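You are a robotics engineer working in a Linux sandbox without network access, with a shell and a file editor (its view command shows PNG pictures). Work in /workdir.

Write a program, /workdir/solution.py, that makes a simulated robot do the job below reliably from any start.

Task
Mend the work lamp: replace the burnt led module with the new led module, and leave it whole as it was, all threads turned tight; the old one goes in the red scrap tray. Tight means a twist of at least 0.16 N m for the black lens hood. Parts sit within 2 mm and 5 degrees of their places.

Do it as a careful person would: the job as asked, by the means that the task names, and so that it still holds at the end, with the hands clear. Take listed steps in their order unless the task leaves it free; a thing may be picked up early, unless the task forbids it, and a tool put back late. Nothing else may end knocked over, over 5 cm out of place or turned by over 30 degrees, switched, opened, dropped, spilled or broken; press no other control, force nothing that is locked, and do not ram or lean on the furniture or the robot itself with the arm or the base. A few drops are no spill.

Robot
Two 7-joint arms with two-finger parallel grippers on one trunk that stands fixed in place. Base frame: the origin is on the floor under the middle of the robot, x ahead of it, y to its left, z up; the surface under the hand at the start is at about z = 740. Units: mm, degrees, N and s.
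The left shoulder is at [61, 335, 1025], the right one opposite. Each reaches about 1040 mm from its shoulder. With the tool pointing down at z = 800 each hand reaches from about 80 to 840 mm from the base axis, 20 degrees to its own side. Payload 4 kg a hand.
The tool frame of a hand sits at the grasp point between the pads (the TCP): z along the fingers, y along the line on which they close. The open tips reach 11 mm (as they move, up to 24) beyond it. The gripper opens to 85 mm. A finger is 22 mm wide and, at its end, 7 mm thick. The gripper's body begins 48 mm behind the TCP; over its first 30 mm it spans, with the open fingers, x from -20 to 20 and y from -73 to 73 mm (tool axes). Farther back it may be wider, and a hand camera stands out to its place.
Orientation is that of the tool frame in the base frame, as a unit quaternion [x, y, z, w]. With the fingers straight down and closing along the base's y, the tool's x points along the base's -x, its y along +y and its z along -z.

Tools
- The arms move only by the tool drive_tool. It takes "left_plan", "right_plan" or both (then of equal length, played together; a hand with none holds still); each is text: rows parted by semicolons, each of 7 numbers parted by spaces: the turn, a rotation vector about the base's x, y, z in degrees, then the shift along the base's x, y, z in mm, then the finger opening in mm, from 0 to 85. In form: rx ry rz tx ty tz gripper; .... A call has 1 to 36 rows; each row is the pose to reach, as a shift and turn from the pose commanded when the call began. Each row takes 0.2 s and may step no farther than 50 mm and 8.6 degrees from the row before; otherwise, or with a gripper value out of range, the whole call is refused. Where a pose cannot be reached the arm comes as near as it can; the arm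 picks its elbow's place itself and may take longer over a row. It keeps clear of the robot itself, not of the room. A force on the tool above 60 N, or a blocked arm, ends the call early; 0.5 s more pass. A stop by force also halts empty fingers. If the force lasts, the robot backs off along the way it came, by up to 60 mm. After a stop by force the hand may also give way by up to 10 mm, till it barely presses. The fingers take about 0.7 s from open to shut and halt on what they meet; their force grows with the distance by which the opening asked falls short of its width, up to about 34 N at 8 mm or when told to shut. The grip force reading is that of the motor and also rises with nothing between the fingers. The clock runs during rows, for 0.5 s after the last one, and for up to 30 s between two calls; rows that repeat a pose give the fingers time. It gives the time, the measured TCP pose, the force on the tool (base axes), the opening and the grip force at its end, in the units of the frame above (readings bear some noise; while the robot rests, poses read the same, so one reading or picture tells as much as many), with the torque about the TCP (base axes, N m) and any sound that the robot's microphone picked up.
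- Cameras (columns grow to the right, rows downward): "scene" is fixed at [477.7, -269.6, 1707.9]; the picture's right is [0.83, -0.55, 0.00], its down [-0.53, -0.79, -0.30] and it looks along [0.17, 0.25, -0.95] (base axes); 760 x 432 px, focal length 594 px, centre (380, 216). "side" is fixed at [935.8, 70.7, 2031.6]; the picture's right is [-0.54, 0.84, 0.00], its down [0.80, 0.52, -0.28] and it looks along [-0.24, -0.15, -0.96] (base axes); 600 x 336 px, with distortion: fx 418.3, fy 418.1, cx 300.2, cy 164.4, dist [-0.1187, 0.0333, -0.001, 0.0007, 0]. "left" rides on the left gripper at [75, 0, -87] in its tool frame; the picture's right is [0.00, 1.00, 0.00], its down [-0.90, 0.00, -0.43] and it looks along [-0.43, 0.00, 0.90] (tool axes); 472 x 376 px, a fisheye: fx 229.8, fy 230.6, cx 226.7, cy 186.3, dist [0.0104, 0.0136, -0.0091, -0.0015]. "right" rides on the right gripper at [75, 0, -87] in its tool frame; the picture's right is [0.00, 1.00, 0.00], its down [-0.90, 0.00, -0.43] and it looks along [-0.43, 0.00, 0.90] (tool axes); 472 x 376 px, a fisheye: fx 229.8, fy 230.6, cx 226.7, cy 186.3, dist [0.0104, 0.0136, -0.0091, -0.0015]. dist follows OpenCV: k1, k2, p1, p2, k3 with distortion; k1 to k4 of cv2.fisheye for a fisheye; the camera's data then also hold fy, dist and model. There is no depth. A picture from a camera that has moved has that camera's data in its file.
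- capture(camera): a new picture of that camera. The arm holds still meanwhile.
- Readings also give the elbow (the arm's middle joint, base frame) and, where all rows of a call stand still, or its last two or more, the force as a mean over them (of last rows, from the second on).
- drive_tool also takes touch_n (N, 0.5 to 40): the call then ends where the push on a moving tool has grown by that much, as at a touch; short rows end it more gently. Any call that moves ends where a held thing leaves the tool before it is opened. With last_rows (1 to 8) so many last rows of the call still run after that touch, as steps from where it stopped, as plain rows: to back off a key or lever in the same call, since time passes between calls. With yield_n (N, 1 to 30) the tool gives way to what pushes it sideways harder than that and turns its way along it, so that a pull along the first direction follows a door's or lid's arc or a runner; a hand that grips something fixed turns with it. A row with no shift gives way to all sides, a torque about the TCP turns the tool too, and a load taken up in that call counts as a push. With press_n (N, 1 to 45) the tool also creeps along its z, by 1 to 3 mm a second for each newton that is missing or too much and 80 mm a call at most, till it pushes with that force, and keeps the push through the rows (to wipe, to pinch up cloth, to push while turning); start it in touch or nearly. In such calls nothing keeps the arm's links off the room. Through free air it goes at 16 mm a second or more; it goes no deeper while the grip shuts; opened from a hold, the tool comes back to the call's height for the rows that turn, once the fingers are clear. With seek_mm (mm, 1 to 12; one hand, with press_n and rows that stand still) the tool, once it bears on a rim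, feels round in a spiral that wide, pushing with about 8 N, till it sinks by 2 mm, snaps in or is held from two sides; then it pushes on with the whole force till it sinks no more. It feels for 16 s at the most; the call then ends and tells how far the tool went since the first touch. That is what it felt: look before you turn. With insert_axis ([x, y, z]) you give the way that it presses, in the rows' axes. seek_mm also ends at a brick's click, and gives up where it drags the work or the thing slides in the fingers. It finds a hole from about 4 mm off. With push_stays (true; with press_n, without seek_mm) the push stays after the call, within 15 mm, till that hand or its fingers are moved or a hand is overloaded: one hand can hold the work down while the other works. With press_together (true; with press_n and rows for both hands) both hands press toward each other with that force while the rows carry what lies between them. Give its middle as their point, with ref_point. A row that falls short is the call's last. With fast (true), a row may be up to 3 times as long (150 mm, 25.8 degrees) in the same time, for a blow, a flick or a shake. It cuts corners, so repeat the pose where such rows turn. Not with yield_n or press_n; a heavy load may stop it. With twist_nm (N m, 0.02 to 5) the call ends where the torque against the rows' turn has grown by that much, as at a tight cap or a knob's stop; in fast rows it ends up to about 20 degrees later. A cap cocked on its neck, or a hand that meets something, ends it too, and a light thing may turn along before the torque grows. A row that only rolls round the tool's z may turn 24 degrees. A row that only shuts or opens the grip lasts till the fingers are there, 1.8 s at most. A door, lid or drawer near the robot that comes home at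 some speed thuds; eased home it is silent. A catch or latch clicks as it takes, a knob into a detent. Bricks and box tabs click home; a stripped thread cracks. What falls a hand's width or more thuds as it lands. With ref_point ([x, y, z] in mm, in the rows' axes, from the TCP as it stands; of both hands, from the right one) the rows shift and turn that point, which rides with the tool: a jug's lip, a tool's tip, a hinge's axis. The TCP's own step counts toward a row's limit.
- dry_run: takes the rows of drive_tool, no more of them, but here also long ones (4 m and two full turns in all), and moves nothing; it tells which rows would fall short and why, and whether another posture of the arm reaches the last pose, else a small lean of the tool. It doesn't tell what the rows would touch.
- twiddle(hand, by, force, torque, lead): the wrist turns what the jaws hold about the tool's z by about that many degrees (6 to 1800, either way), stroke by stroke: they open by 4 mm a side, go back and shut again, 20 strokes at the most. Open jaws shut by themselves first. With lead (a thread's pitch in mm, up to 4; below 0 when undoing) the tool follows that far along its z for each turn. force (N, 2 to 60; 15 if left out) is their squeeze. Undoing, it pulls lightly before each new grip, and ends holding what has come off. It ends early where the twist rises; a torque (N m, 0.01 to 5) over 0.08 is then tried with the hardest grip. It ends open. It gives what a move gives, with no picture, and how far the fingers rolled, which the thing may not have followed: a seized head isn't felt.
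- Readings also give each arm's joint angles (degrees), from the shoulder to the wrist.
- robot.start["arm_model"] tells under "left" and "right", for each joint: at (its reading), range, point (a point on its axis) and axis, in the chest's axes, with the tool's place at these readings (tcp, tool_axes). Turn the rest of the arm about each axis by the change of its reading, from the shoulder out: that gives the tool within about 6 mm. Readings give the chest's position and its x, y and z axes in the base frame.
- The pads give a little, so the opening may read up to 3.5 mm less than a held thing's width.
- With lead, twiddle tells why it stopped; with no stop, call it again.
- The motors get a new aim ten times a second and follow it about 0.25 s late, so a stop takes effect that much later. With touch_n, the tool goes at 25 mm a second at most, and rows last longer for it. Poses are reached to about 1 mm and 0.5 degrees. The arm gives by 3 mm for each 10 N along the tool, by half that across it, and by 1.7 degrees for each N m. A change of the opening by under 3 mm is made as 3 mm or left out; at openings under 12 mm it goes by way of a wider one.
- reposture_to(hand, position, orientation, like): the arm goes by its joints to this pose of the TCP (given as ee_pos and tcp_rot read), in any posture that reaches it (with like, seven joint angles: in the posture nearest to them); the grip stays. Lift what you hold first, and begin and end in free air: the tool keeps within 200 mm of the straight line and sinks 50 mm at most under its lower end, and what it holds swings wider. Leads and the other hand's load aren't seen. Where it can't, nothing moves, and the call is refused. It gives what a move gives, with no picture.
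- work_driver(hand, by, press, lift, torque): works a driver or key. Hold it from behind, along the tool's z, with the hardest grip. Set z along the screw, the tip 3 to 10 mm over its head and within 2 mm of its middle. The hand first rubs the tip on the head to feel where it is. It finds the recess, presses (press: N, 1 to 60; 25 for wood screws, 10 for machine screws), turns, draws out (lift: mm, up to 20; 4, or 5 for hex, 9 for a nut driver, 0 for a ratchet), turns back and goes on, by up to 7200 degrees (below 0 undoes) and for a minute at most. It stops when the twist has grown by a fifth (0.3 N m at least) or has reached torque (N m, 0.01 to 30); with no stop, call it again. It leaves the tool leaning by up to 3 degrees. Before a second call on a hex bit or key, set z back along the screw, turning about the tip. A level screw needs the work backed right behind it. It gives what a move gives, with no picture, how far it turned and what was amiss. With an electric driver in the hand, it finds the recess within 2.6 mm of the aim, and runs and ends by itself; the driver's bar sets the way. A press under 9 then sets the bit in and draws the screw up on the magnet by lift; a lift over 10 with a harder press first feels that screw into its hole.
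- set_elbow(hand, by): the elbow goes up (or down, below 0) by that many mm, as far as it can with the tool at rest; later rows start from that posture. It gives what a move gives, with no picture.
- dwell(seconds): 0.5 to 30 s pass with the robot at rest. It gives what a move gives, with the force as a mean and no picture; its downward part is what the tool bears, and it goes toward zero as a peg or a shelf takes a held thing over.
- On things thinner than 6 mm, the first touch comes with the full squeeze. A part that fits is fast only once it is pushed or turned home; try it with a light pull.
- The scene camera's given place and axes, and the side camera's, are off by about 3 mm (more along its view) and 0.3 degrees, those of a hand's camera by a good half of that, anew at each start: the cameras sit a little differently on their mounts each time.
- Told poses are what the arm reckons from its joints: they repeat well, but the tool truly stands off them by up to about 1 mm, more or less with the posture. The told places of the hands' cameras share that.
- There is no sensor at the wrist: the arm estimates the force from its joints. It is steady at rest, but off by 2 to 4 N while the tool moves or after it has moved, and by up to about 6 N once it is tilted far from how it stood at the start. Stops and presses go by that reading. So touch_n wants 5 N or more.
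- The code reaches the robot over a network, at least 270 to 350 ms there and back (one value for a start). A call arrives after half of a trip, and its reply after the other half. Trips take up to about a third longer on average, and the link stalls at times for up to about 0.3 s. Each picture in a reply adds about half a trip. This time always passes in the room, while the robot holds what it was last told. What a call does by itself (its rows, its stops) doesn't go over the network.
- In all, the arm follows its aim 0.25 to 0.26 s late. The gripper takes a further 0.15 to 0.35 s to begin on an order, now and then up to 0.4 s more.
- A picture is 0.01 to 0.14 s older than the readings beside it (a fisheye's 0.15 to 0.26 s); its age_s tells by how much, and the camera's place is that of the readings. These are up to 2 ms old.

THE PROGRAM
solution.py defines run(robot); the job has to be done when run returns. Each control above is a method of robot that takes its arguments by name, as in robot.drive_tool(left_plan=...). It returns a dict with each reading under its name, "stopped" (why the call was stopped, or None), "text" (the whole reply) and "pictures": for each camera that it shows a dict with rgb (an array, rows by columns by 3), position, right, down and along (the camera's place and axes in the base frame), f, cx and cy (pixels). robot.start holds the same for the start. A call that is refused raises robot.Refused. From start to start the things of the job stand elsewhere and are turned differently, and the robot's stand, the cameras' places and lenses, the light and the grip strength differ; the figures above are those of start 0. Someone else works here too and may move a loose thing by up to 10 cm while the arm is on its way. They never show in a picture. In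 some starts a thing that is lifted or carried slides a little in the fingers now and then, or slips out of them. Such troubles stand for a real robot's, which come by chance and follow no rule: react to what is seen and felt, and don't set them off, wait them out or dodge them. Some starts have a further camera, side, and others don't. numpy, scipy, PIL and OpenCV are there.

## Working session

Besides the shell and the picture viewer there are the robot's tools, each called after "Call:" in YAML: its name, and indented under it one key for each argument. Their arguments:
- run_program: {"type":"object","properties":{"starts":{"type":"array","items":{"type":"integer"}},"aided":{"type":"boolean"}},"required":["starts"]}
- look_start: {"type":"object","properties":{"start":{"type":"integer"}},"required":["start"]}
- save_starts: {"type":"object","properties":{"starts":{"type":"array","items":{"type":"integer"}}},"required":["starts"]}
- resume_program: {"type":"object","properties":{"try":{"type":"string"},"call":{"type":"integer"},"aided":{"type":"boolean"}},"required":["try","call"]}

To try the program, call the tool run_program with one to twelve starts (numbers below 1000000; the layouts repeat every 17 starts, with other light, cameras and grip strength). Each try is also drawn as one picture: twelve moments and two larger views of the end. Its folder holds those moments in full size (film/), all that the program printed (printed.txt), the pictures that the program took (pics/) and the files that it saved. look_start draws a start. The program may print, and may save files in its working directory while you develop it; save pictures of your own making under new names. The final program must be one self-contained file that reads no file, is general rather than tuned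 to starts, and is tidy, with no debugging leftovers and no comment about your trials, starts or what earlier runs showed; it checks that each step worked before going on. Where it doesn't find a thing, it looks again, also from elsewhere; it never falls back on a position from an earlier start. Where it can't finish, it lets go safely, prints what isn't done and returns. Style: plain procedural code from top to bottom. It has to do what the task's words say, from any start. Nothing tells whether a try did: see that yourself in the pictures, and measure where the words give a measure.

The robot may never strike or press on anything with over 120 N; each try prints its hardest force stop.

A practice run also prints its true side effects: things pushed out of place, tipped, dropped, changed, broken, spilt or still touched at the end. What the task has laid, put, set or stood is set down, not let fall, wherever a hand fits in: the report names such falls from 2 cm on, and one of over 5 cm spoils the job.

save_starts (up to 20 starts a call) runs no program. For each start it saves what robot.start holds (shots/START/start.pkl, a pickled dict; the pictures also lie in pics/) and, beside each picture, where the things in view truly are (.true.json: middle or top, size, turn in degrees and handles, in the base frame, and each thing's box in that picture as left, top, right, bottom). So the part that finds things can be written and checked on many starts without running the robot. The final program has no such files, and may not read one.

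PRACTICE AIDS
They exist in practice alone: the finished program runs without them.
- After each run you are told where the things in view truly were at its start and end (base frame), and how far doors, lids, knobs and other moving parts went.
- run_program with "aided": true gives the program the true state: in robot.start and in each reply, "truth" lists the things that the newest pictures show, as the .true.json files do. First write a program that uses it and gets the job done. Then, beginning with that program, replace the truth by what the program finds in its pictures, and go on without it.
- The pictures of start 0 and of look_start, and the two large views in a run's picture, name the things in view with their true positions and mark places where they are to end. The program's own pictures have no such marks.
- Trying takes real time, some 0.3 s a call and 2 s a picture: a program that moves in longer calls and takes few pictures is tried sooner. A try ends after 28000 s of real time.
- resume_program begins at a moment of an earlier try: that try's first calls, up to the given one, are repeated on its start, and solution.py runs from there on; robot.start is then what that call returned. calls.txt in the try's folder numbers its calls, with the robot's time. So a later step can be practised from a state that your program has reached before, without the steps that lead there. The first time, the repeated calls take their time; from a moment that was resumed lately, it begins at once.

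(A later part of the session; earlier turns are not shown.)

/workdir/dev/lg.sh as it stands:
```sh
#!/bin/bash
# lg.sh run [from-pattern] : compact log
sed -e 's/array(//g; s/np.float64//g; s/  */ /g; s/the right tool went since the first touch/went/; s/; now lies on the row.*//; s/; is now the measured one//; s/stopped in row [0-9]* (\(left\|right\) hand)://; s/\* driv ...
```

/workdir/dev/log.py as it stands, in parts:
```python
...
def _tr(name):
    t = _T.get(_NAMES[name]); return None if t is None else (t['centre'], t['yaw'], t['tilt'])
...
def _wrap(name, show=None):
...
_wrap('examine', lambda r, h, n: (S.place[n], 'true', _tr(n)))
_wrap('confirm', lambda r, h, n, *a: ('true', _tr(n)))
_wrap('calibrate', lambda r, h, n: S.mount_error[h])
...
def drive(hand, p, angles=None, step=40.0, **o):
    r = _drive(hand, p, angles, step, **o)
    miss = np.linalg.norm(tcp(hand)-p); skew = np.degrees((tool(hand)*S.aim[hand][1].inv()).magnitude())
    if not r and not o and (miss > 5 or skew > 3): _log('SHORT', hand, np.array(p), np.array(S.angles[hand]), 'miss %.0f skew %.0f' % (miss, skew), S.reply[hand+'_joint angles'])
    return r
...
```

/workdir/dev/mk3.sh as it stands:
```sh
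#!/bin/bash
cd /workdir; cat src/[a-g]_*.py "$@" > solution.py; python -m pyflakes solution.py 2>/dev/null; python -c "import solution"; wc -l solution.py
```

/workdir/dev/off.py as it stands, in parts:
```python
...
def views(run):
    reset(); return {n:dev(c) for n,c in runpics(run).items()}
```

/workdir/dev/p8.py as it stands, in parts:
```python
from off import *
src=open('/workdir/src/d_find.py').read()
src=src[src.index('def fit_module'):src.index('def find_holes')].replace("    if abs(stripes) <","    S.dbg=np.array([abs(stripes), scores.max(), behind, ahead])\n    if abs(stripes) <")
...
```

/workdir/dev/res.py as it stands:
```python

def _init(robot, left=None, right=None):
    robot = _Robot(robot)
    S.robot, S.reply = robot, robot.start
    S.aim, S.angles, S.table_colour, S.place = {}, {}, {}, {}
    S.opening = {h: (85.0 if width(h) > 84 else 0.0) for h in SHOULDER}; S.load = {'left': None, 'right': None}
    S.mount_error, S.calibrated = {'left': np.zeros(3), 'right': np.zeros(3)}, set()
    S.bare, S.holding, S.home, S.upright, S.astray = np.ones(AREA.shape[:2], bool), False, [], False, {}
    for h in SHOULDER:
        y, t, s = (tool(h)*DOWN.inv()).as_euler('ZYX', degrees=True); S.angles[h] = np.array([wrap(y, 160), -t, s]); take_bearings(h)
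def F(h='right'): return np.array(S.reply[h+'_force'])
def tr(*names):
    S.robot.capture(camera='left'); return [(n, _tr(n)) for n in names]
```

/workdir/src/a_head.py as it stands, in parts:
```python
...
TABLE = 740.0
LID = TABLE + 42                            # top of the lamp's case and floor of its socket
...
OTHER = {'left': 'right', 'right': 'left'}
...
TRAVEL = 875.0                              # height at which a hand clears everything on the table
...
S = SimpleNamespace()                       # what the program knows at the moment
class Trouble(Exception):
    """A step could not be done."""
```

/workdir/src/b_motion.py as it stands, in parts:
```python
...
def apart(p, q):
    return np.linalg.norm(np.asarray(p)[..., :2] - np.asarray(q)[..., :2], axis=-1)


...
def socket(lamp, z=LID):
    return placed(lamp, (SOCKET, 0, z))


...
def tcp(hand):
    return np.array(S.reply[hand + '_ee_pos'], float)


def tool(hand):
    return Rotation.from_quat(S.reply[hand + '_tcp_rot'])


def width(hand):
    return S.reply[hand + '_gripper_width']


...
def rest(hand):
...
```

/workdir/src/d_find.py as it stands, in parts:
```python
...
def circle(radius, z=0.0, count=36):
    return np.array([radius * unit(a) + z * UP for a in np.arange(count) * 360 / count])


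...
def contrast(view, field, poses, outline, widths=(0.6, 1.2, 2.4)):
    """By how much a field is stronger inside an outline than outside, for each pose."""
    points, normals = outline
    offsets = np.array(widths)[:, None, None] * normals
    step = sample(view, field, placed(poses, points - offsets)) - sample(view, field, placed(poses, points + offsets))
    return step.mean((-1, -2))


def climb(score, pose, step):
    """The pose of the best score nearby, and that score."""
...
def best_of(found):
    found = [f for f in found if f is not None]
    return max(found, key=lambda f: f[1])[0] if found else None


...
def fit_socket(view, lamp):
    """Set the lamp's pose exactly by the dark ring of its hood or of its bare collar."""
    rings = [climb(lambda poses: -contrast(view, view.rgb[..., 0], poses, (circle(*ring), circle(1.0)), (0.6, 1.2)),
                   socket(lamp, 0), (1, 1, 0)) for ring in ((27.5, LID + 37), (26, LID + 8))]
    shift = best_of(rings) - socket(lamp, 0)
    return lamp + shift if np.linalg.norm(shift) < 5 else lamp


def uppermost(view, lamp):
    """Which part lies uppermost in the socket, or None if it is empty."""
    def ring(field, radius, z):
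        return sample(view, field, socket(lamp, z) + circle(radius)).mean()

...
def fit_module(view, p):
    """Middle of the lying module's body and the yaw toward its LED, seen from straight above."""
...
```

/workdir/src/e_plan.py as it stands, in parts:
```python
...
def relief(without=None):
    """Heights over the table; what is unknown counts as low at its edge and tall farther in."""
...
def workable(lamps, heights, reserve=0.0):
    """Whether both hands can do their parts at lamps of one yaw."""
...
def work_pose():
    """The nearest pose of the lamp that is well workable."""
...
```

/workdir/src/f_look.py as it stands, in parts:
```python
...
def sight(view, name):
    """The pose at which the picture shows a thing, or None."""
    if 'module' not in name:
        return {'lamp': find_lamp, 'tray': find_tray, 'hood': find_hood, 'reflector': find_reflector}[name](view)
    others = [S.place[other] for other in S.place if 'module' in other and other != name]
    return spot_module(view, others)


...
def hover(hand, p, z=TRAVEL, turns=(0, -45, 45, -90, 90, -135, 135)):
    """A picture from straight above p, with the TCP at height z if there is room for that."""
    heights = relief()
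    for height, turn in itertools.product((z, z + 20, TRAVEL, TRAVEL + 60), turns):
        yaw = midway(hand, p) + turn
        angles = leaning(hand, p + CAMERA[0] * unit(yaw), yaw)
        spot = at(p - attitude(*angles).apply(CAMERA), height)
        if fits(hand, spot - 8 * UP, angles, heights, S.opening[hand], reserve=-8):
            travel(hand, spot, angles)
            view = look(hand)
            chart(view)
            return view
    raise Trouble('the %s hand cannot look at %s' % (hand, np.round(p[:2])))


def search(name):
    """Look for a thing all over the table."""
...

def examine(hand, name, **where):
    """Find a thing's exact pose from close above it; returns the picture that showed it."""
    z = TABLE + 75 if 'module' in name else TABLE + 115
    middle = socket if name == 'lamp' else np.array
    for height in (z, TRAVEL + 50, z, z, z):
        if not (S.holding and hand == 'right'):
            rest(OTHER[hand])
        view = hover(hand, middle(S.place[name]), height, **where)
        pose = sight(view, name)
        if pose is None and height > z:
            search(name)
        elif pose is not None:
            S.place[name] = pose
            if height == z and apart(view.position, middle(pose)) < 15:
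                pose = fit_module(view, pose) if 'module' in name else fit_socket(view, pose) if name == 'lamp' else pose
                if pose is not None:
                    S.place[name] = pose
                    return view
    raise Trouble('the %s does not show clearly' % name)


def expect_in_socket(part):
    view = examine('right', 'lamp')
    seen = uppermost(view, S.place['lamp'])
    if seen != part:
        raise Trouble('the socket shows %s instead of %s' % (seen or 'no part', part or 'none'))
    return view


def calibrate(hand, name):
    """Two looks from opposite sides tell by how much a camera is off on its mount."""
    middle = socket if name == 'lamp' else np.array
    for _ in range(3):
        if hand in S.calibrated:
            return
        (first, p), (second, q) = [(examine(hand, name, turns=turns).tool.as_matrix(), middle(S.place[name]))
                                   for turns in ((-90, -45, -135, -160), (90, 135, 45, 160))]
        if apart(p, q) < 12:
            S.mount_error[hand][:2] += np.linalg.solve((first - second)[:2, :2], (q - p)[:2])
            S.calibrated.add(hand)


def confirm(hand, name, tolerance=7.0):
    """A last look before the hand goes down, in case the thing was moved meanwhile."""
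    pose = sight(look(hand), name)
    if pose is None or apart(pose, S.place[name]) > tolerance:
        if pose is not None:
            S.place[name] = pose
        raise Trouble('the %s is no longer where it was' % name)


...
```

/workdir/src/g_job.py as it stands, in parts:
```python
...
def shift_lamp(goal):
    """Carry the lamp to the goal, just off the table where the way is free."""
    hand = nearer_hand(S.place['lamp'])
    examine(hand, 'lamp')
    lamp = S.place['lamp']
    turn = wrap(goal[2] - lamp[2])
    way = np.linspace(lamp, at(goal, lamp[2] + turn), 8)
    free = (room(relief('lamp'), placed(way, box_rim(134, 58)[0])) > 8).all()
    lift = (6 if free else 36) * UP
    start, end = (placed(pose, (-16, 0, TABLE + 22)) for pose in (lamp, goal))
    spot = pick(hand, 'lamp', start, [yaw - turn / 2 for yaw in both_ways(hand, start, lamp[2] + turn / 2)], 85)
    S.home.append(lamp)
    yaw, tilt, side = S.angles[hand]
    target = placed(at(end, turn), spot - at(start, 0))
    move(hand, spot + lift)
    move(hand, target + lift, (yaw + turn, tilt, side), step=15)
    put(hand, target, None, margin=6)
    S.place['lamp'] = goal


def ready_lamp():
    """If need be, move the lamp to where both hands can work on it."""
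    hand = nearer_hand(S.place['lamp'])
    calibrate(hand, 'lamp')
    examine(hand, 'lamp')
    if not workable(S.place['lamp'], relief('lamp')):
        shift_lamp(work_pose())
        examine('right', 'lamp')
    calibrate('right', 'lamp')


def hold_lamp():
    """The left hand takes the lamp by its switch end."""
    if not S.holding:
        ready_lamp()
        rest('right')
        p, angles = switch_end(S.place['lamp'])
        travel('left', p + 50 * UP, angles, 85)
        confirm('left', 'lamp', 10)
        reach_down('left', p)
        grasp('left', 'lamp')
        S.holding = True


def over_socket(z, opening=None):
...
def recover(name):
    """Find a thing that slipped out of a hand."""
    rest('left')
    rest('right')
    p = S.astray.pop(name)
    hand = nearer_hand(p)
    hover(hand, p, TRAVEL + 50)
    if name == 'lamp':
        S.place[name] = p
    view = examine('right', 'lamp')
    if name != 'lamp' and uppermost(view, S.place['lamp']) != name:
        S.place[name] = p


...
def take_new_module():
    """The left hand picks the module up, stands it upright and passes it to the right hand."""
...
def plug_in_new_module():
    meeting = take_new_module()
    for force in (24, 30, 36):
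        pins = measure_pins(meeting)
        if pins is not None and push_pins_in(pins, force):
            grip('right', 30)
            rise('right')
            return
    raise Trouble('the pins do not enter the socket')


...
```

View /workdir/dev/m.png

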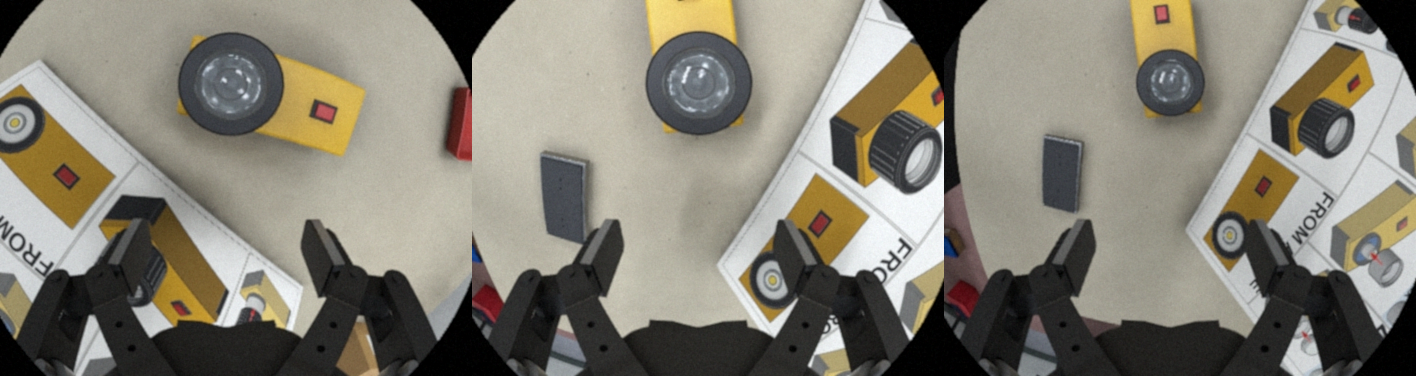

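```bash
cd /workdir && python - <<'E'
def sub(f, a, b, n=1):
    s=open(f).read(); assert a in s, (f,a); open(f,'w').write(s.replace(a,b,n))
s=open('src/f_look.py').read()
a=s.index('def examine'); b=s.index('def confirm')
s=s[:a]+'''def examine(hand, name, **where):
    """Find a thing's exact pose from close above it; returns the picture that showed it."""
    z = TABLE + 75 if 'module' in name else TABLE + 110
    for height in (z, TRAVEL + 50, z, z, z):
        view = hover(hand, S.place[name], height, **where)
        pose = sight(view, name)
        if pose is None and height > z:
            search(name)
        elif pose is not None:
            S.place[name] = pose
            if height == z and apart(view.position, pose) < 15:
                pose = fit_module(view, pose) if 'module' in name else pose
                if pose is not None:
                    S.place[name] = pose
                    return view
    raise Trouble('the %s does not show clearly' % name)


def examine_socket(hand, **where):
    """Find the socket exactly from straight above it; returns the picture."""
    for _ in range(2):
        view = hover(hand, socket(S.place['lamp']), TABLE + 115, **where)
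        lamp = fit_socket(view, S.place['lamp'])
        if lamp is not None:
            S.place['lamp'] = lamp
            return view
        examine(hand, 'lamp')
    raise Trouble('the socket does not show clearly')


def expect_in_socket(part):
    view = examine_socket('right')
    seen = uppermost(view, S.place['lamp'])
    if seen != part:
        raise Trouble('the socket shows %s instead of %s' % (seen or 'no part', part or 'none'))
    return view


def calibrate(hand, name):
    """Two looks from opposite sides tell by how much a camera is off on its mount."""
    for _ in range(3):
        if hand in S.calibrated:
            return
        looks = []
        for turns in ((-90, -45, -135, -160), (90, 135, 45, 160)):
            view = examine_socket(hand, turns=turns) if name == 'lamp' else examine(hand, name, turns=turns)
            looks.append((view.tool.as_matrix(), S.place[name]))
        (first, p), (second, q) = looks
        if apart(p, q) < 9:
            S.mount_error[hand][:2] += np.linalg.solve((first - second)[:2, :2], (q - p)[:2])
            S.calibrated.add(hand)


'''+s[b:]
s=s.replace('''    heights = relief()
    for height, turn''','''    if not (S.holding and hand == 'right'):
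        rest(OTHER[hand])
    heights = relief()
    for height, turn''')
open('src/f_look.py','w').write(s)
sub('src/d_find.py', """    shift = best_of(rings) - socket(lamp, 0)
    return lamp + shift if np.linalg.norm(shift) < 5 else lamp
""", """    middle, clearness = max(rings, key=lambda ring: ring[1])
    shift = middle - socket(lamp, 0)
    return lamp + shift if np.linalg.norm(shift) < 6 and clearness > 0.2 else None
""")
sub('src/g_job.py', """    calibrate(hand, 'lamp')
    examine(hand, 'lamp')
    if not workable(S.place['lamp'], relief('lamp')):
        shift_lamp(work_pose())
        examine('right', 'lamp')
    calibrate('right', 'lamp')
""", """    examine(hand, 'lamp')
    calibrate(hand, 'lamp')
    if not workable(S.place['lamp'], relief('lamp')):
        shift_lamp(work_pose())
        examine('right', 'lamp')
    calibrate('right', 'lamp')
    examine_socket('right')
""")
sub('src/g_job.py', """        S.holding = True
""", """        S.holding = True
        examine('right', 'lamp')
""")
sub('src/g_job.py', """    meeting = take_new_module()
""", """    ready_lamp()
    meeting = take_new_module()
""")
sub('src/g_job.py', """    view = examine('right', 'lamp')
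    if name != 'lamp' and uppermost(view, S.place['lamp']) != name:""", """    examine('right', 'lamp')
    if name != 'lamp' and uppermost(examine_socket('right'), S.place['lamp']) != name:""")
sub('dev/log.py', "_wrap('confirm'", "_wrap('examine_socket', lambda r, h: (socket(S.place['lamp'], 0), 'true', socket((*_tr('lamp')[0][:2], _tr('lamp')[1]), 0)))\n_wrap('confirm'")
E
cd dev; cat > q1.py <<'E'
from off import *
V=views('030_start1'); lamp=np.array([560.9,-174.5,-69.4])
for k in [12,17,20,23,27,31]: 
    v=V[k]; print(k, fit_socket(v,lamp), uppermost(v,lamp), [round(climb(lambda poses: -contrast(v, v.rgb[..., 0], poses, (circle(*ring), circle(1.0)), (0.6, 1.2)),socket(lamp, 0), (1, 1, 0))[1],2) for ring in ((27.5, LID + 37),(28.5,LID+37),(29,LID+33), (26, LID + 8))])
V=views('023_start2'); lamp=np.array([508.7,-67.8,-110]); v=V[194]; print(fit_socket(v,lamp), uppermost(v,lamp), [round(climb(lambda poses: -contrast(v, v.rgb[..., 0], poses, (circle(*ring), circle(1.0)), (0.6, 1.2)),socket(lamp, 0), (1, 1, 0))[1],2) for ring in ((27.5, LID + 37),(25.5,LID+8),(26.5,LID+8), (26, LID + 8))])
E
python q1.py; cd ..; dev/mk3.sh dev/log.py
```

```text
12 [ 560.34 -172.72  -69.4 ] hood [0.35, 0.37, 0.41, -0.0]
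17 [ 559.81 -172.53  -69.4 ] hood [0.36, 0.41, 0.44, 0.01]
20 [ 559.43 -172.25  -69.4 ] hood [0.26, 0.31, 0.31, 0.0]
23 [ 559.62 -172.66  -69.4 ] hood [0.35, 0.42, 0.45, 0.0]
27 [ 559.62 -172.62  -69.4 ] hood [0.35, 0.42, 0.45, 0.01]
31 [ 559.71 -172.75  -69.4 ] hood [0.36, 0.41, 0.45, 0.0]
[ 509.23  -68.67 -110.  ] None [-0.0, 0.4, 0.24, 0.27]
1249 solution.py
```

```bash
cd /workdir && sed -i 's/for ring in ((27.5, LID + 37), (26, LID + 8))/for ring in ((29, LID + 33), (25.4, LID + 8))/; s/and clearness > 0.2 else None/and clearness > 0.15 else None/' src/d_find.py && dev/mk3.sh dev/log.py
```

```text
1249 solution.py
```

Call:
run_program:
  starts: [1]
  aided: true

```text
start 1: the program ran to its end; ended at 766 s after 243 calls; force stops 0; side effects: hl body is still touched; picture: runs/031_start1/film.png
truly, at the start (base frame, mm): yellow lamp body middle [560.0, -172.0, 765.0], turned -69.0 degrees; reflector middle [572.0, -204.0, 797.0], turned -69.0 degrees; lens middle [572.0, -204.0, 818.0], turned -69.0 degrees; new led module middle [299.0, -96.0, 750.0], turned 73.0 degrees; black lens hood middle [572.0, -204.0, 801.0], turned -69.0 degrees; burnt led module middle [572.0, -204.0, 788.0], turned -69.0 degrees; scrap tray top [390.0, 67.0, 744.0], turned -54.0 degrees; red scrap tray middle [390.0, 67.0, 754.0], turned -54.0 degrees; work lamp leaflet middle [774.0, -204.0, 873.0], turned -101.0 degrees
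truly, at the end (base frame, mm): yellow lamp body middle [569.0, -167.0, 765.0], turned -66.0 degrees; reflector middle [583.0, -198.0, 797.0], turned -67.0 degrees; lens middle [582.0, -198.0, 819.0], turned -70.0 degrees; new led module middle [299.0, -96.0, 750.0], turned 73.0 degrees; black lens hood middle [583.0, -198.0, 805.0], turned 27.0 degrees; burnt led module middle [583.0, -198.0, 788.0], turned -66.0 degrees; scrap tray top [390.0, 67.0, 744.0], turned -54.0 degrees; work lamp leaflet middle [774.0, -204.0, 873.0], turned -101.0 degrees; red scrap tray middle [390.0, 67.0, 754.0], turned -54.0 degrees
Trouble: the hood slipped out of the right hand.
Trouble: the hood does not come off.
Trouble: the hood does not come off.
Trouble: the hood does not come off.
Trouble: the hood does not come off.
Trouble: the hood does not come off.
Stopped: too many attempts.
Not done: take off hood, take off reflector, scrap old module, plug in new module, put back reflector, put back hood, put back lamp.
```

```bash
cd /workdir; dev/lg.sh 031_start1 | grep -v -e confirm -e hold_lamp -e grasp -e 'examine right lamp'
```

```text
 0.0 #0 survey
 17.9 #9 take_off_hood
 33.4 #17 examine_socket right -> ([ 572.4, -204.3, 0. ]), 'true', [ 572.2, -203.7, 0. ]))
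 44.5 #22 examine_socket right -> ([ 572. , -204.8, 0. ]), 'true', [ 572.2, -203.7, 0. ]))
 44.5 #22 calibrate right lamp -> [0.4 0.1 0. ]
 44.5 #22 calibrate right lamp -> [0.4 0.1 0. ]
 50.6 #26 examine_socket right -> ([ 572.1, -204.2, 0. ]), 'true', [ 572.2, -203.7, 0. ]))
 77.2 #40 examine_socket right -> ([ 573.4, -202.9, 0. ]), 'true', [ 573.2, -202.7, 0. ]))
 77.2 #40 uppermost . [ 561.2 -171.1 -68.9] -> hood
 152.3 #48 * twiddle {'hand': 'right', 'by': -720, 'force': 40, 'lead': -2} right [ 572.3 -203.9 812.9] F [1.2, 2, 2.3] w 71.2 ['fingers rolled: -720.0']
 192.3 #49 * twiddle {'hand': 'right', 'by': -720, 'force': 40, 'lead': -2} right [ 572.5 -203.5 821.2] F [0.6, 0.9, 1.7] w 56.8 ['fingers rolled: -450.0', 'stopped: it has come off its thread and is still held']
 192.3 #49 set_down right
 194.0 #50 held right hood [ 0.7 0.6 70.3 -10.2 0. ] at [ 572. -203. 875.]
 194.0 #50 !! TROUBLE the hood slipped out of the right hand
 194.0 #50 get_clear
 212.7 #57 recover hood
 222.7 #66 examine_socket right -> ([ 571.8, -201.7, 0. ]), 'true', [ 572.2, -202.7, 0. ]))
 222.7 #66 uppermost . [ 559.6 -170. -68.8] -> hood
 222.7 #66 take_off_hood
 226.3 #70 calibrate right lamp -> [0.4 0.1 0. ]
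 226.3 #70 calibrate right lamp -> [0.4 0.1 0. ]
 230.0 #74 examine_socket right -> ([ 572.1, -201.5, 0. ]), 'true', [ 572.2, -202.7, 0. ]))
 254.7 #88 examine_socket right -> ([ 572.5, -201.3, 0. ]), 'true', [ 572.2, -201.7, 0. ]))
 254.7 #88 uppermost . [ 560.2 -169.6 -68.8] -> hood
 278.3 #94 * twiddle {'hand': 'right', 'by': -720, 'force': 40, 'lead': -2} right [ 572.8 -200.8 809.2] F [0.8, 1.5, 0.9] w 70.7 ['fingers rolled: -6.0', 'stopped: it turns too hard, or the strokes slip, at about 1.37 N m']
 292.1 #95 * twiddle {'hand': 'right', 'by': -720, 'force': 40, 'lead': -2} right [ 573.8 -201.5 810.2] F [1.5, 2.2, 0.7] w 71.6 ['fingers rolled: -21.0', 'stopped: it turns too hard, or the strokes slip, at about 1.58 N m']
 306.6 #96 * twiddle {'hand': 'right', 'by': -720, 'force': 40, 'lead': -2} right [ 574.5 -201.2 811.2] F [0.7, 2.5, 0.4] w 71.6 ['fingers rolled: -21.0', 'stopped: it turns too hard, or the strokes slip, at about 1.40 N m']
 320.0 #97 * twiddle {'hand': 'right', 'by': -720, 'force': 40, 'lead': -2} right [ 573.4 -202. 811.9] F [2, 2, 0.9] w 71.6 ['fingers rolled: -22.0', 'stopped: it turns too hard, or the strokes slip, at about 1.39 N m']
 320.0 #97 !! TROUBLE the hood does not come off
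 320.0 #97 get_clear
 332.0 #102 take_off_hood
 337.0 #105 calibrate right lamp -> [0.4 0.1 0. ]
 337.0 #105 calibrate right lamp -> [0.4 0.1 0. ]
 340.8 #109 examine_socket right -> ([ 575.5, -200.4, 0. ]), 'true', [ 575.7, -201.5, 0. ]))
 365.4 #123 examine_socket right -> ([ 576.6, -198.8, 0. ]), 'true', [ 576.7, -200.5, 0. ]))
 365.4 #123 uppermost . [ 563.8 -167.2 -67.9] -> hood
 390.8 #131 * twiddle {'hand': 'right', 'by': -720, 'force': 40, 'lead': -2} right [ 576.6 -200. 809. ] F [1.9, 1.9, -0.1] w 70.4 ['fingers rolled: -7.0', 'stopped: it turns too hard, or the strokes slip, at about 1.45 N m']
 404.3 #132 * twiddle {'hand': 'right', 'by': -720, 'force': 40, 'lead': -2} right [ 576. -200.1 810. ] F [-0.3, 1.9, -0.5] w 71.6 ['fingers rolled: -21.0', 'stopped: it turns too hard, or the strokes slip, at about 1.43 N m']
 418.1 #133 * twiddle {'hand': 'right', 'by': -720, 'force': 40, 'lead': -2} right [ 576.7 -199.9 809.8] F [-0.2, 1.6, 0.6] w 71.6 ['fingers rolled: -21.0', 'stopped: it turns too hard, or the strokes slip, at about 1.36 N m']
 431.4 #134 * twiddle {'hand': 'right', 'by': -720, 'force': 40, 'lead': -2} right [ 578.2 -200.7 810.9] F [0.6, 1.5, 1.2] w 71.6 ['fingers rolled: -7.0', 'stopped: it turns too hard, or the strokes slip, at about 1.33 N m']
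 431.4 #134 !! TROUBLE the hood does not come off
 431.4 #134 get_clear
 443.6 #139 take_off_hood
 448.6 #142 calibrate right lamp -> [0.4 0.1 0. ]
 448.6 #142 calibrate right lamp -> [0.4 0.1 0. ]
 452.2 #146 examine_socket right -> ([ 577.4, -199.7, 0. ]), 'true', [ 578.3, -200.3, 0. ]))
 477.0 #160 examine_socket right -> ([ 578.8, -198.4, 0. ]), 'true', [ 579.3, -200.3, 0. ]))
 477.0 #160 uppermost . [ 565.8 -167. -67.5] -> hood
 501.0 #166 * twiddle {'hand': 'right', 'by': -720, 'force': 40, 'lead': -2} right [ 578.2 -198.6 809.1] F [1.7, 1.9, 0.5] w 71.6 ['fingers rolled: -7.0', 'stopped: it turns too hard, or the strokes slip, at about 1.52 N m']
 514.7 #167 * twiddle {'hand': 'right', 'by': -720, 'force': 40, 'lead': -2} right [ 577. -198.3 810. ] F [1.8, 0.8, 1.3] w 71.6 ['fingers rolled: -21.0', 'stopped: it turns too hard, or the strokes slip, at about 1.49 N m']
 528.1 #168 * twiddle {'hand': 'right', 'by': -720, 'force': 40, 'lead': -2} right [ 575.1 -199.5 810.6] F [1.4, 1, 0.1] w 71.6 ['fingers rolled: -22.0', 'stopped: it turns too hard, or the strokes slip, at about 1.40 N m']
 541.2 #169 * twiddle {'hand': 'right', 'by': -720, 'force': 40, 'lead': -2} right [ 575.6 -200.5 811.1] F [0.1, 0.9, 0.9] w 71.6 ['fingers rolled: -6.0', 'stopped: it turns too hard, or the strokes slip, at about 1.31 N m']
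 541.2 #169 !! TROUBLE the hood does not come off
 541.2 #169 get_clear
 553.4 #174 take_off_hood
 558.3 #177 calibrate right lamp -> [0.4 0.1 0. ]
 558.3 #177 calibrate right lamp -> [0.4 0.1 0. ]
 561.9 #181 examine_socket right -> ([ 579.5, -198.9, 0. ]), 'true', [ 579.3, -200.3, 0. ]))
 590.3 #198 examine_socket right -> ([ 580.1, -197.6, 0. ]), 'true', [ 580.8, -199.1, 0. ]))
 590.3 #198 uppermost . [ 566.6 -166.4 -66.6] -> hood
 615.4 #205 * twiddle {'hand': 'right', 'by': -720, 'force': 40, 'lead': -2} right [ 580.5 -198.5 809.1] F [0.9, 2.3, 0.5] w 70.7 ['fingers rolled: -7.0', 'stopped: it turns too hard, or the strokes slip, at about 1.37 N m']
 628.9 #206 * twiddle {'hand': 'right', 'by': -720, 'force': 40, 'lead': -2} right [ 581. -198.4 809.6] F [1.1, 1.9, 0.8] w 71.6 ['fingers rolled: -21.0', 'stopped: it turns too hard, or the strokes slip, at about 1.44 N m']
 642.2 #207 * twiddle {'hand': 'right', 'by': -720, 'force': 40, 'lead': -2} right [ 579.4 -198.6 810.5] F [1.8, 1.2, 1.1] w 71.2 ['fingers rolled: -14.0', 'stopped: it turns too hard, or the strokes slip, at about 1.33 N m']
 654.9 #208 * twiddle {'hand': 'right', 'by': -720, 'force': 40, 'lead': -2} right [ 580.2 -199.5 810.4] F [1.6, 2, 2.5] w 71.6 ['fingers rolled: -7.0', 'stopped: it turns too hard, or the strokes slip, at about 1.37 N m']
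 654.9 #208 !! TROUBLE the hood does not come off
 654.9 #208 get_clear
 666.6 #213 take_off_hood
 671.6 #216 calibrate right lamp -> [0.4 0.1 0. ]
 671.6 #216 calibrate right lamp -> [0.4 0.1 0. ]
 675.3 #220 examine_socket right -> ([ 580.2, -198.3, 0. ]), 'true', [ 580.8, -199.1, 0. ]))
 700.5 #234 examine_socket right -> ([ 580.8, -197.5, 0. ]), 'true', [ 580.8, -199.1, 0. ]))
 700.5 #234 uppermost . [ 567.2 -166.3 -66.5] -> hood
 724.7 #240 * twiddle {'hand': 'right', 'by': -720, 'force': 40, 'lead': -2} right [ 581.1 -198.6 810. ] F [2.1, -0.6, 1.4] w 71.6 ['fingers rolled: -7.0', 'stopped: it turns too hard, or the strokes slip, at about 1.38 N m']
 738.2 #241 * twiddle {'hand': 'right', 'by': -720, 'force': 40, 'lead': -2} right [ 582. -199.1 810.5] F [2.4, 0.4, 2.9] w 71.6 ['fingers rolled: -21.0', 'stopped: it turns too hard, or the strokes slip, at about 1.53 N m']
 752.1 #242 * twiddle {'hand': 'right', 'by': -720, 'force': 40, 'lead': -2} right [ 580.8 -199.1 810.7] F [3.1, 0.3, 2.5] w 71.6 ['fingers rolled: -21.0', 'stopped: it turns too hard, or the strokes slip, at about 1.32 N m']
 766.0 #243 * twiddle {'hand': 'right', 'by': -720, 'force': 40, 'lead': -2} right [ 580.9 -199. 811.9] F [2.3, 0.3, 1.9] w 71.6 ['fingers rolled: -21.0', 'stopped: it turns too hard, or the strokes slip, at about 1.30 N m']
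 766.0 #243 !! TROUBLE the hood does not come off
 766.0 #243 END {'lamp': ([569, -167, 765], -66, 0), 'tray': ([390, 67, 754], -54, 0), 'hood': ([583, -198, 805], 27, 0), 'reflector': ([583, -198, 797], -67, 0), 'new module': ([299, -96, 750], 73, 90), 'old module': ([583, -198,
```

```bash
cd /workdir && sed -n '50,53p;92,96p' runs/031_start1/calls.txt | cut -c1-200; cat > dev/r1.py <<'E'
def run(robot):
    _init(robot); p = tcp('right'); print(p, width('right'), tr('hood', 'lens', 'reflector', 'lamp'))
    print([t for t in S.robot.capture(camera='right')['truth'] if 'hood' in t['name']])
    for k in range(1, 16):
        drive('right', p+(0,0,1.5*k)); print(k, tcp('right'), F(), S.reply['right_torque'], _tr('hood'), _tr('lamp')[0][2], [l for l in S.reply['text'].split('\n') if 'heard' in l])
E
dev/mk3.sh dev/log.py dev/res.py dev/r1.py
```

```text
50 194.0 s drive_tool
51 195.0 s drive_tool
52 196.7 s drive_tool
53 198.2 s drive_tool
92 263.5 s drive_tool
93 265.6 s drive_tool
94 278.3 s twiddle
95 292.1 s twiddle
96 306.6 s twiddle
1267 solution.py
```

Call:
resume_program:
  try: "031_start1"
  call: 93
  aided: true

```text
start 1: the program ran to its end; ended at 284 s after 17 calls; force stops 0; side effects: hl body is still touched; hl hood is still touched; picture: runs/032_start1/film.png
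truly, at the start (base frame, mm): yellow lamp body middle [560.0, -172.0, 765.0], turned -69.0 degrees; reflector middle [572.0, -204.0, 797.0], turned -69.0 degrees; lens middle [572.0, -204.0, 818.0], turned -69.0 degrees; new led module middle [299.0, -96.0, 750.0], turned 73.0 degrees; black lens hood middle [572.0, -204.0, 801.0], turned -69.0 degrees; burnt led module middle [572.0, -204.0, 788.0], turned -69.0 degrees; scrap tray top [390.0, 67.0, 744.0], turned -54.0 degrees; red scrap tray middle [390.0, 67.0, 754.0], turned -54.0 degrees; work lamp leaflet middle [774.0, -204.0, 873.0], turned -101.0 degrees
truly, at the end (base frame, mm): yellow lamp body middle [561.0, -170.0, 765.0], turned -68.0 degrees; reflector middle [573.0, -202.0, 797.0], turned -70.0 degrees; lens middle [573.0, -201.0, 818.0], turned -73.0 degrees; new led module middle [299.0, -96.0, 750.0], turned 73.0 degrees; black lens hood middle [573.0, -203.0, 828.0], turned 24.0 degrees; burnt led module middle [574.0, -202.0, 788.0], turned -68.0 degrees; scrap tray top [390.0, 67.0, 744.0], turned -54.0 degrees; work lamp leaflet middle [774.0, -204.0, 873.0], turned -101.0 degrees; red scrap tray middle [390.0, 67.0, 754.0], turned -54.0 degrees
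[ 572.4 -201.   809.4] 56.8 [('hood', ([573.0, -202.0, 805.0], 24.0, 0)), ('lens', ([572.0, -202.0, 819.0], -73.0, 0)), ('reflector', ([573.0, -202.0, 797.0], -70.0, 0)), ('lamp', ([561.0, -170.0, 765.0], -69.0, 0))]
[{'name': 'black lens hood', 'centre': [573.0, -202.0, 805.0], 'size': [58.0, 58.0, 37.0], 'yaw': 24.0, 'tilt': 0, 'foot_top_z': [787.0, 824.0]}]
1 [ 571.9 -201.6  810.1] [ 0.6  0.6 -0.4] [-0.2, 0.26, 0.18] ([572.0, -203.0, 806.0], 24.0, 0) 765.0 []
2 [ 572.4 -201.2  812.5] [2.1 1.  2.6] [-0.18, 0.39, 0.06] ([573.0, -202.0, 808.0], 24.0, 0) 765.0 []
3 [ 571.9 -201.6  813.2] [3.  1.1 1.4] [-0.15, 0.48, 0.03] ([572.0, -203.0, 809.0], 24.0, 0) 765.0 []
4 [ 572.2 -201.5  814.6] [2.2 1.4 1.4] [-0.18, 0.29, 0.01] ([572.0, -202.0, 811.0], 24.0, 0) 765.0 []
5 [ 572.2 -201.3  816.1] [1.9 1.  0.5] [-0.11, 0.29, 0.0] ([573.0, -202.0, 812.0], 24.0, 0) 765.0 []
6 [ 572.1 -201.2  818.3] [2.3 0.3 1.6] [-0.02, 0.33, 0.01] ([573.0, -202.0, 814.0], 24.0, 0) 765.0 []
7 [ 572.2 -201.3  819. ] [2.8 1.6 1. ] [-0.27, 0.36, 0.01] ([573.0, -202.0, 815.0], 24.0, 0) 765.0 []
8 [ 572.1 -201.2  821.4] [ 2.9 -0.7  1.2] [0.03, 0.39, -0.04] ([573.0, -202.0, 817.0], 24.0, 0) 765.0 []
9 [ 572.1 -201.3  821.8] [1.1 0.9 0.7] [-0.24, 0.19, -0.02] ([573.0, -202.0, 818.0], 24.0, 0) 765.0 []
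10 [ 572.3 -201.   824.3] [2.2 1.5 0.4] [-0.34, 0.36, -0.05] ([573.0, -202.0, 820.0], 24.0, 0) 765.0 []
11 [ 572.3 -201.   824.9] [ 0.3  2.3 -0.2] [-0.41, 0.09, 0.01] ([573.0, -202.0, 821.0], 24.0, 0) 765.0 []
12 [ 572.1 -201.1  826.8] [-0.2  2.7 -0.8] [-0.51, 0.04, -0.05] ([573.0, -202.0, 823.0], 24.0, 0) 765.0 []
13 [ 572.4 -201.   828.8] [0.6 1.2 0.5] [-0.2, 0.16, -0.03] ([573.0, -202.0, 825.0], 24.0, 0) 765.0 []
14 [ 572.4 -200.7  829.5] [ 0.3  0.9 -0.3] [-0.14, 0.13, 0.0] ([573.0, -202.0, 825.0], 24.0, 0) 765.0 []
15 [ 572.1 -201.8  831.6] [-0.6  0.6 -1. ] [-0.07, 0.02, 0.03] ([573.0, -203.0, 828.0], 24.0, 0) 765.0 []
```

```bash
cd /workdir && ls runs | tail -4 && cat src/g_job.py
```

```text
029_start5
030_start1
031_start1
032_start1


# ---------------------------------------------------------------- handling

def pinch(hand, p, yaws, opening, without):
    """TCP and angles at which the pads meet p, at the first yaw that leaves room for the hand."""
    heights = relief(without)
    for yaw in yaws:
        angles = leaning(hand, p, yaw)
        turned = attitude(*angles)
        spot = p - turned.apply(PAD * UP)
        tips = turned.apply([(x, y * (opening / 2 + 7), FINGERTIP) for x in (-11, 11) for y in (-1, 1)])
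        spot[2] = max(spot[2], TABLE + 2 - tips[:, 2].min())
        if abs(yaw - midway(hand, p)) < 158 and fits(hand, spot, angles, heights, opening, reserve=-8):
            return spot, angles
    return None


def pick(hand, name, p, yaws, opening):
    """Take a thing off the table with the pads at p."""
    found = pinch(hand, p, yaws, opening, name)
    if found is None:
        raise Trouble('there is no room to take the ' + name)
    spot, angles = found
    travel(hand, at(spot, max(spot[2] + 20, TABLE + SIZE[name][2] + 32)), angles, opening)
    confirm(hand, name)
    reach_down(hand, spot)
    grasp(hand, name)
    carry(hand, name)
    return spot


def put(hand, p, angles, margin=14):
    """Lower what the hand carries till it bears, with the TCP at about p, and let go."""
    move(hand, p + margin * UP, angles)
    if not touch(hand, p - margin * UP, 6):
        raise Trouble('nothing takes the %s over' % S.load[hand])
    name = S.load[hand]
    grip(hand, min(85, SIZE[name][1] + 17))
    rise(hand)


def both_ways(hand, p, yaw):
    return sorted((wrap(yaw + k, midway(hand, p)) for k in (0, 180)), key=lambda y: abs(y - midway(hand, p)))


def shift_lamp(goal):
    """Carry the lamp to the goal, just off the table where the way is free."""
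    hand = nearer_hand(S.place['lamp'])
    examine(hand, 'lamp')
    lamp = S.place['lamp']
    turn = wrap(goal[2] - lamp[2])
    way = np.linspace(lamp, at(goal, lamp[2] + turn), 8)
    free = (room(relief('lamp'), placed(way, box_rim(134, 58)[0])) > 8).all()
    lift = (6 if free else 36) * UP
    start, end = (placed(pose, (-16, 0, TABLE + 22)) for pose in (lamp, goal))
    spot = pick(hand, 'lamp', start, [yaw - turn / 2 for yaw in both_ways(hand, start, lamp[2] + turn / 2)], 85)
    S.home.append(lamp)
    yaw, tilt, side = S.angles[hand]
    target = placed(at(end, turn), spot - at(start, 0))
    move(hand, spot + lift)
    move(hand, target + lift, (yaw + turn, tilt, side), step=15)
    put(hand, target, None, margin=6)
    S.place['lamp'] = goal


def ready_lamp():
    """If need be, move the lamp to where both hands can work on it."""
    hand = nearer_hand(S.place['lamp'])
    examine(hand, 'lamp')
    calibrate(hand, 'lamp')
    if not workable(S.place['lamp'], relief('lamp')):
        shift_lamp(work_pose())
        examine('right', 'lamp')
    calibrate('right', 'lamp')
    examine_socket('right')


def hold_lamp():
    """The left hand takes the lamp by its switch end."""
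    if not S.holding:
        ready_lamp()
        rest('right')
        p, angles = switch_end(S.place['lamp'])
        travel('left', p + 50 * UP, angles, 85)
        confirm('left', 'lamp', 10)
        reach_down('left', p)
        grasp('left', 'lamp')
        S.holding = True
        examine('right', 'lamp')


def over_socket(z, opening=None):
    p = socket(S.place['lamp'], z)
    travel('right', p, (midway('right', p) - 70,), opening, within=0.7)


def set_down(hand):
    """Stand or lay what the hand carries on a free spot."""
    name = S.load[hand]
    if name == 'lamp':
        S.place[name] = at(tcp(hand), 0)
        return put(hand, at(tcp(hand), TABLE + 38), None)
    if S.angles[hand][1] > 45:
        rest(hand)
    near = tcp(hand) if 'module' in name else placed(S.place['lamp'], (80, -130, 0))
    spot = free_spot(name, [hand], near)
    angles = (S.angles[hand][0], 0, 0)
    if S.upright and name == 'new module':
        angles = (midway(hand, spot), -60, 0)
    p = at(spot - attitude(*angles).apply(PAD * UP), TABLE + GRIP_HEIGHT[name])
    travel(hand, at(p, TRAVEL), angles, within=4)
    put(hand, p, angles)
    S.place[name] = at(spot, 0)


def fetch(name):
    """The right hand takes up a parked part."""
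    examine('right', name)
    p = at(S.place[name], TABLE + GRIP_HEIGHT[name] - PAD)
    pick('right', name, p, midway('right', p) + np.array([-70, -115, -25, 20, 65]), SIZE[name][0] + 20)


def recover(name):
    """Find a thing that slipped out of a hand."""
    rest('left')
    rest('right')
    p = S.astray.pop(name)
    hand = nearer_hand(p)
    hover(hand, p, TRAVEL + 50)
    if name == 'lamp':
        S.place[name] = p
    examine('right', 'lamp')
    if name != 'lamp' and uppermost(examine_socket('right'), S.place['lamp']) != name:
        S.place[name] = p


def get_clear():
    """Back to a safe state: both hands empty, and every part either in the lamp or on the table."""
    for hand in ('right', 'left'):
        if not S.load[hand] and not (hand == 'left' and S.holding):
            if S.opening[hand] < width(hand) - 3:
                grip(hand, min(85, width(hand) + 16))
            rise(hand, max(TRAVEL, tcp(hand)[2] + 35 * (hand == 'right')))
    for hand in sorted(SHOULDER, key=lambda hand: bool(S.load[hand])):
        if S.load[hand]:
            set_down(hand)
        rest(hand)


def persist(step):
    """Do a step; after a mishap, get clear and begin it again."""
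    for attempt in range(6):
        try:
            if attempt:
                get_clear()
            for name in list(S.astray):
                recover(name)
            return step()
        except Trouble as trouble:
            print('Trouble: %s.' % trouble)
    raise Trouble('too many attempts')


# ---------------------------------------------------------------- the job

def take_off_hood():
    if 'hood' in S.place:
        return
    hold_lamp()
    expect_in_socket('hood')
    over_socket(LID + 75, 85)
    reach_down('right', socket(S.place['lamp'], LID + GRIP_HEIGHT['hood']))
    grasp('right', 'hood')
    for _ in range(4):
        text = call('twiddle', hand='right', by=-720, force=40, lead=-2)['text']
        take_bearings('right')
        if 'come off' in text:
            carry('right', 'hood')
            return set_down('right')
        S.opening['right'] = 75
    raise Trouble('the hood does not come off')


def take_off_reflector():
    """The lens sits in the reflector's mouth, so both come out in one grip."""
    if 'reflector' in S.place:
        return
    hold_lamp()
    expect_in_socket('reflector')
    over_socket(LID + 75, 62)
    reach_down('right', socket(S.place['lamp'], LID + GRIP_HEIGHT['reflector']))
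    grasp('right', 'reflector')
    carry('right', 'reflector')
    set_down('right')


def pull_old_module():
    """The right hand holds the lamp down while the left one pulls."""
    hold_lamp()
    expect_in_socket('old module')
    lamp = S.place['lamp']
    p, angles = hood_end(lamp)
    travel('right', p + 50 * UP, angles, 85)
    reach_down('right', p)
    grasp('right', 'lamp')
    grip('left', 85)
    S.holding = False
    start, angles = switch_end(lamp)
    p = socket(lamp, LID + 22) - attitude(*angles).apply(17 * UP)
    move('left', at(start, p[2] + 25))
    move('left', p + 25 * UP, opening=36)
    reach_down('left', p)
    grasp('left', 'old module')
    drive('left', p + 28 * UP, step=3)
    if not holds('left', 'old module'):
        raise Trouble('the old module did not come out')
    carry('left', 'old module')
    grip('right', 85)
    rest('right')


def scrap_old_module():
    pull_old_module()
    rise('left')
    move('left', S.aim['left'][0], (S.angles['left'][0],), within=4)
    examine('left', 'tray')
    p = at(S.place['tray'], TABLE + 35)
    yaw = midway('left', p) - 145
    angles = np.add(leaning('left', p, yaw), (0, 10, 0))
    p -= at(attitude(*angles).apply(PAD * UP), 0)
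    travel('left', p + 35 * UP, angles)
    confirm('left', 'tray', 18)
    put('left', p, angles)


def left_pinch():
    """Where and how the left hand takes the lying new module by its pin end, if it can."""
    module = S.place['new module']
    p, yaw = placed(module, (-12.5, 0, TABLE + 10)), wrap(module[2], midway('left', module))
    found = pinch('left', p, [yaw], 40, 'new module')
    return (p, [yaw], 40) if found and not np.any(found[1][1:]) else None


def lay_module_ready():
    """Lay the new module where, and how, the left hand can take it."""
    hand = nearer_hand(S.place['new module'])
    module = S.place['new module']
    p = at(module, TABLE + 10)
    pick(hand, 'new module', p, both_ways(hand, p, module[2]), 36)
    spot = free_spot('hood', ['left', 'right'], module)
    flip = S.angles[hand][0] - module[2]
    yaws = midway(hand, spot) + np.arange(-130, 131, 10)
    yaws = yaws[np.abs(wrap(yaws - flip - midway('left', spot))) < 110]
    angles = np.append(min(yaws, key=lambda yaw: abs(yaw - S.angles[hand][0])), S.angles[hand][1:])
    target = at(spot - attitude(*angles).apply(PAD * UP), S.aim[hand][0][2])
    travel(hand, at(target, TRAVEL), angles)
    put(hand, target, angles)
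    S.place['new module'] = at(spot, angles[0] - flip)


def take_new_module():
    """The left hand picks the module up, stands it upright and passes it to the right hand."""
    S.upright = False
    examine(nearer_hand(S.place['new module']), 'new module')
    if not left_pinch():
        lay_module_ready()
    calibrate('left', 'new module')
    examine('left', 'new module')
    if not left_pinch():
        raise Trouble('the new module lies awkwardly')
    pick('left', 'new module', *left_pinch())
    meeting = meeting_place()
    travel('left', meeting, LEVEL[:1], within=4)
    move('left', meeting, LEVEL, within=0.7)
    axis = meeting + PAD * unit(LEVEL[0])
    travel('right', axis + (0, -60, 110), (180,), 36)
    move('right', axis + 65 * UP)
    reach_down('right', axis + 37 * UP)
    grasp('right', 'new module')
    grip('left', 85)
    carry('right', 'new module')
    S.upright = True
    return meeting


def measure_pins(meeting):
    """The left camera watches the pins from below while the right hand turns."""
    p = meeting + PAD * unit(LEVEL[0]) + 37 * UP
    if S.angles['left'][1] < 45:
        travel('right', p + (0, -40, 40), (180,), within=4)
        travel('left', meeting + (0, 160, 40), LEVEL[:1], 85, within=4)
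        move('left', meeting + (0, 120, 0), LEVEL, within=4)
        move('left', meeting)
    shots = []
    for yaw in (292, 225, 157, 90):
        move('right', p, (yaw,), within=0.7)
        shots.append((look('left'), at(tcp('right'), yaw), tcp('right')[2]))
    rest('left')
    return fit_pins(shots)


def push_pins_in(pins, force):
    """Push at where the holes are seen, then close around; True once the module is home."""
    holes = find_holes(expect_in_socket(None), S.place['lamp'])
    if holes is None:
        raise Trouble('the holes of the socket do not show')
    yaw = wrap(holes[2] - pins[2], midway('right', holes) - 55, 180)
    p = holes - placed((0, 0, yaw), at(pins, 0))
    # The arm flexes outward under a push, so the push leans toward the shoulder.
    push = 0.2 * unit(midway('right', holes)) - UP
    travel('right', at(p, LID + 58), (yaw,))
    for offset in (np.zeros(3), *circle(1.1, count=5)):
        move('right', at(p + offset, LID + 48), within=0.5)
        if not touch('right', at(p + offset, LID + 22), 5):
            break
        landed = tcp('right')[2]
        drive('right', tcp('right') + 40 * push, step=2, touch_n=force)
        if 'snap' in S.reply['text'] or tcp('right')[2] < landed - 4.5:
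            return True
        rise('right', LID + 48)
    return False


def plug_in_new_module():
    ready_lamp()
    meeting = take_new_module()
    for force in (24, 30, 36):
        pins = measure_pins(meeting)
        if pins is not None and push_pins_in(pins, force):
            grip('right', 30)
            rise('right')
            return
    raise Trouble('the pins do not enter the socket')


def put_back_reflector():
    take_off_reflector()
    hold_lamp()
    expect_in_socket('new module')
    fetch('reflector')
    seat = socket(S.place['lamp'], LID + GRIP_HEIGHT['reflector'])
    for _ in range(3):
        over_socket(LID + 70)
        touch('right', seat - 12 * UP)
        if tcp('right')[2] > seat[2] + 2.5:
            press('right', 8, seek_mm=3)
        if tcp('right')[2] < seat[2] + 4:
            grip('right', 62)
            return rise('right')
    raise Trouble('the reflector does not sink into its seat')


def put_back_hood():
    take_off_hood()
    hold_lamp()
    expect_in_socket('reflector')
    fetch('hood')
    over_socket(LID + 85)
    touch('right', socket(S.place['lamp'], LID + 20))
    if tcp('right')[2] > LID + 33.5:
        press('right', 8, seek_mm=3)
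    S.load['right'] = None
    for _ in range(4):
        stopped = call('twiddle', hand='right', by=900, force=40, lead=2, torque=0.3)['stopped']
        take_bearings('right')
        S.opening['right'] = 78
        if stopped:
            break
    grip('right', 85)
    rise('right')
    if 'torque' not in (stopped or ''):
        raise Trouble('the hood does not come tight')


def put_back_lamp():
    rest('left')
    if S.home:
        shift_lamp(S.home[0])
    rest('left')
    rest('right')


def run(robot):
    S.robot, S.reply = robot, robot.start
    S.aim, S.angles, S.table_colour, S.place, S.astray = {}, {}, {}, {}, {}
    S.opening, S.load = {'left': 85.0, 'right': 85.0}, {'left': None, 'right': None}
    S.mount_error, S.calibrated = {'left': np.zeros(3), 'right': np.zeros(3)}, set()
    S.bare, S.holding, S.upright, S.home = np.zeros(AREA.shape[:2], bool), False, False, []
    for hand in ('left', 'right'):
        take_bearings(hand)
    steps = [survey, take_off_hood, take_off_reflector, scrap_old_module,
             plug_in_new_module, put_back_reflector, put_back_hood, put_back_lamp]
    try:
        while steps:
            persist(steps[0])
            steps.pop(0)
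        print('The lamp is mended.')
    except (Trouble, robot.Refused) as trouble:
        print('Stopped: %s.' % trouble)
        print('Not done: %s.' % ', '.join(step.__name__.replace('_', ' ') for step in steps))
```

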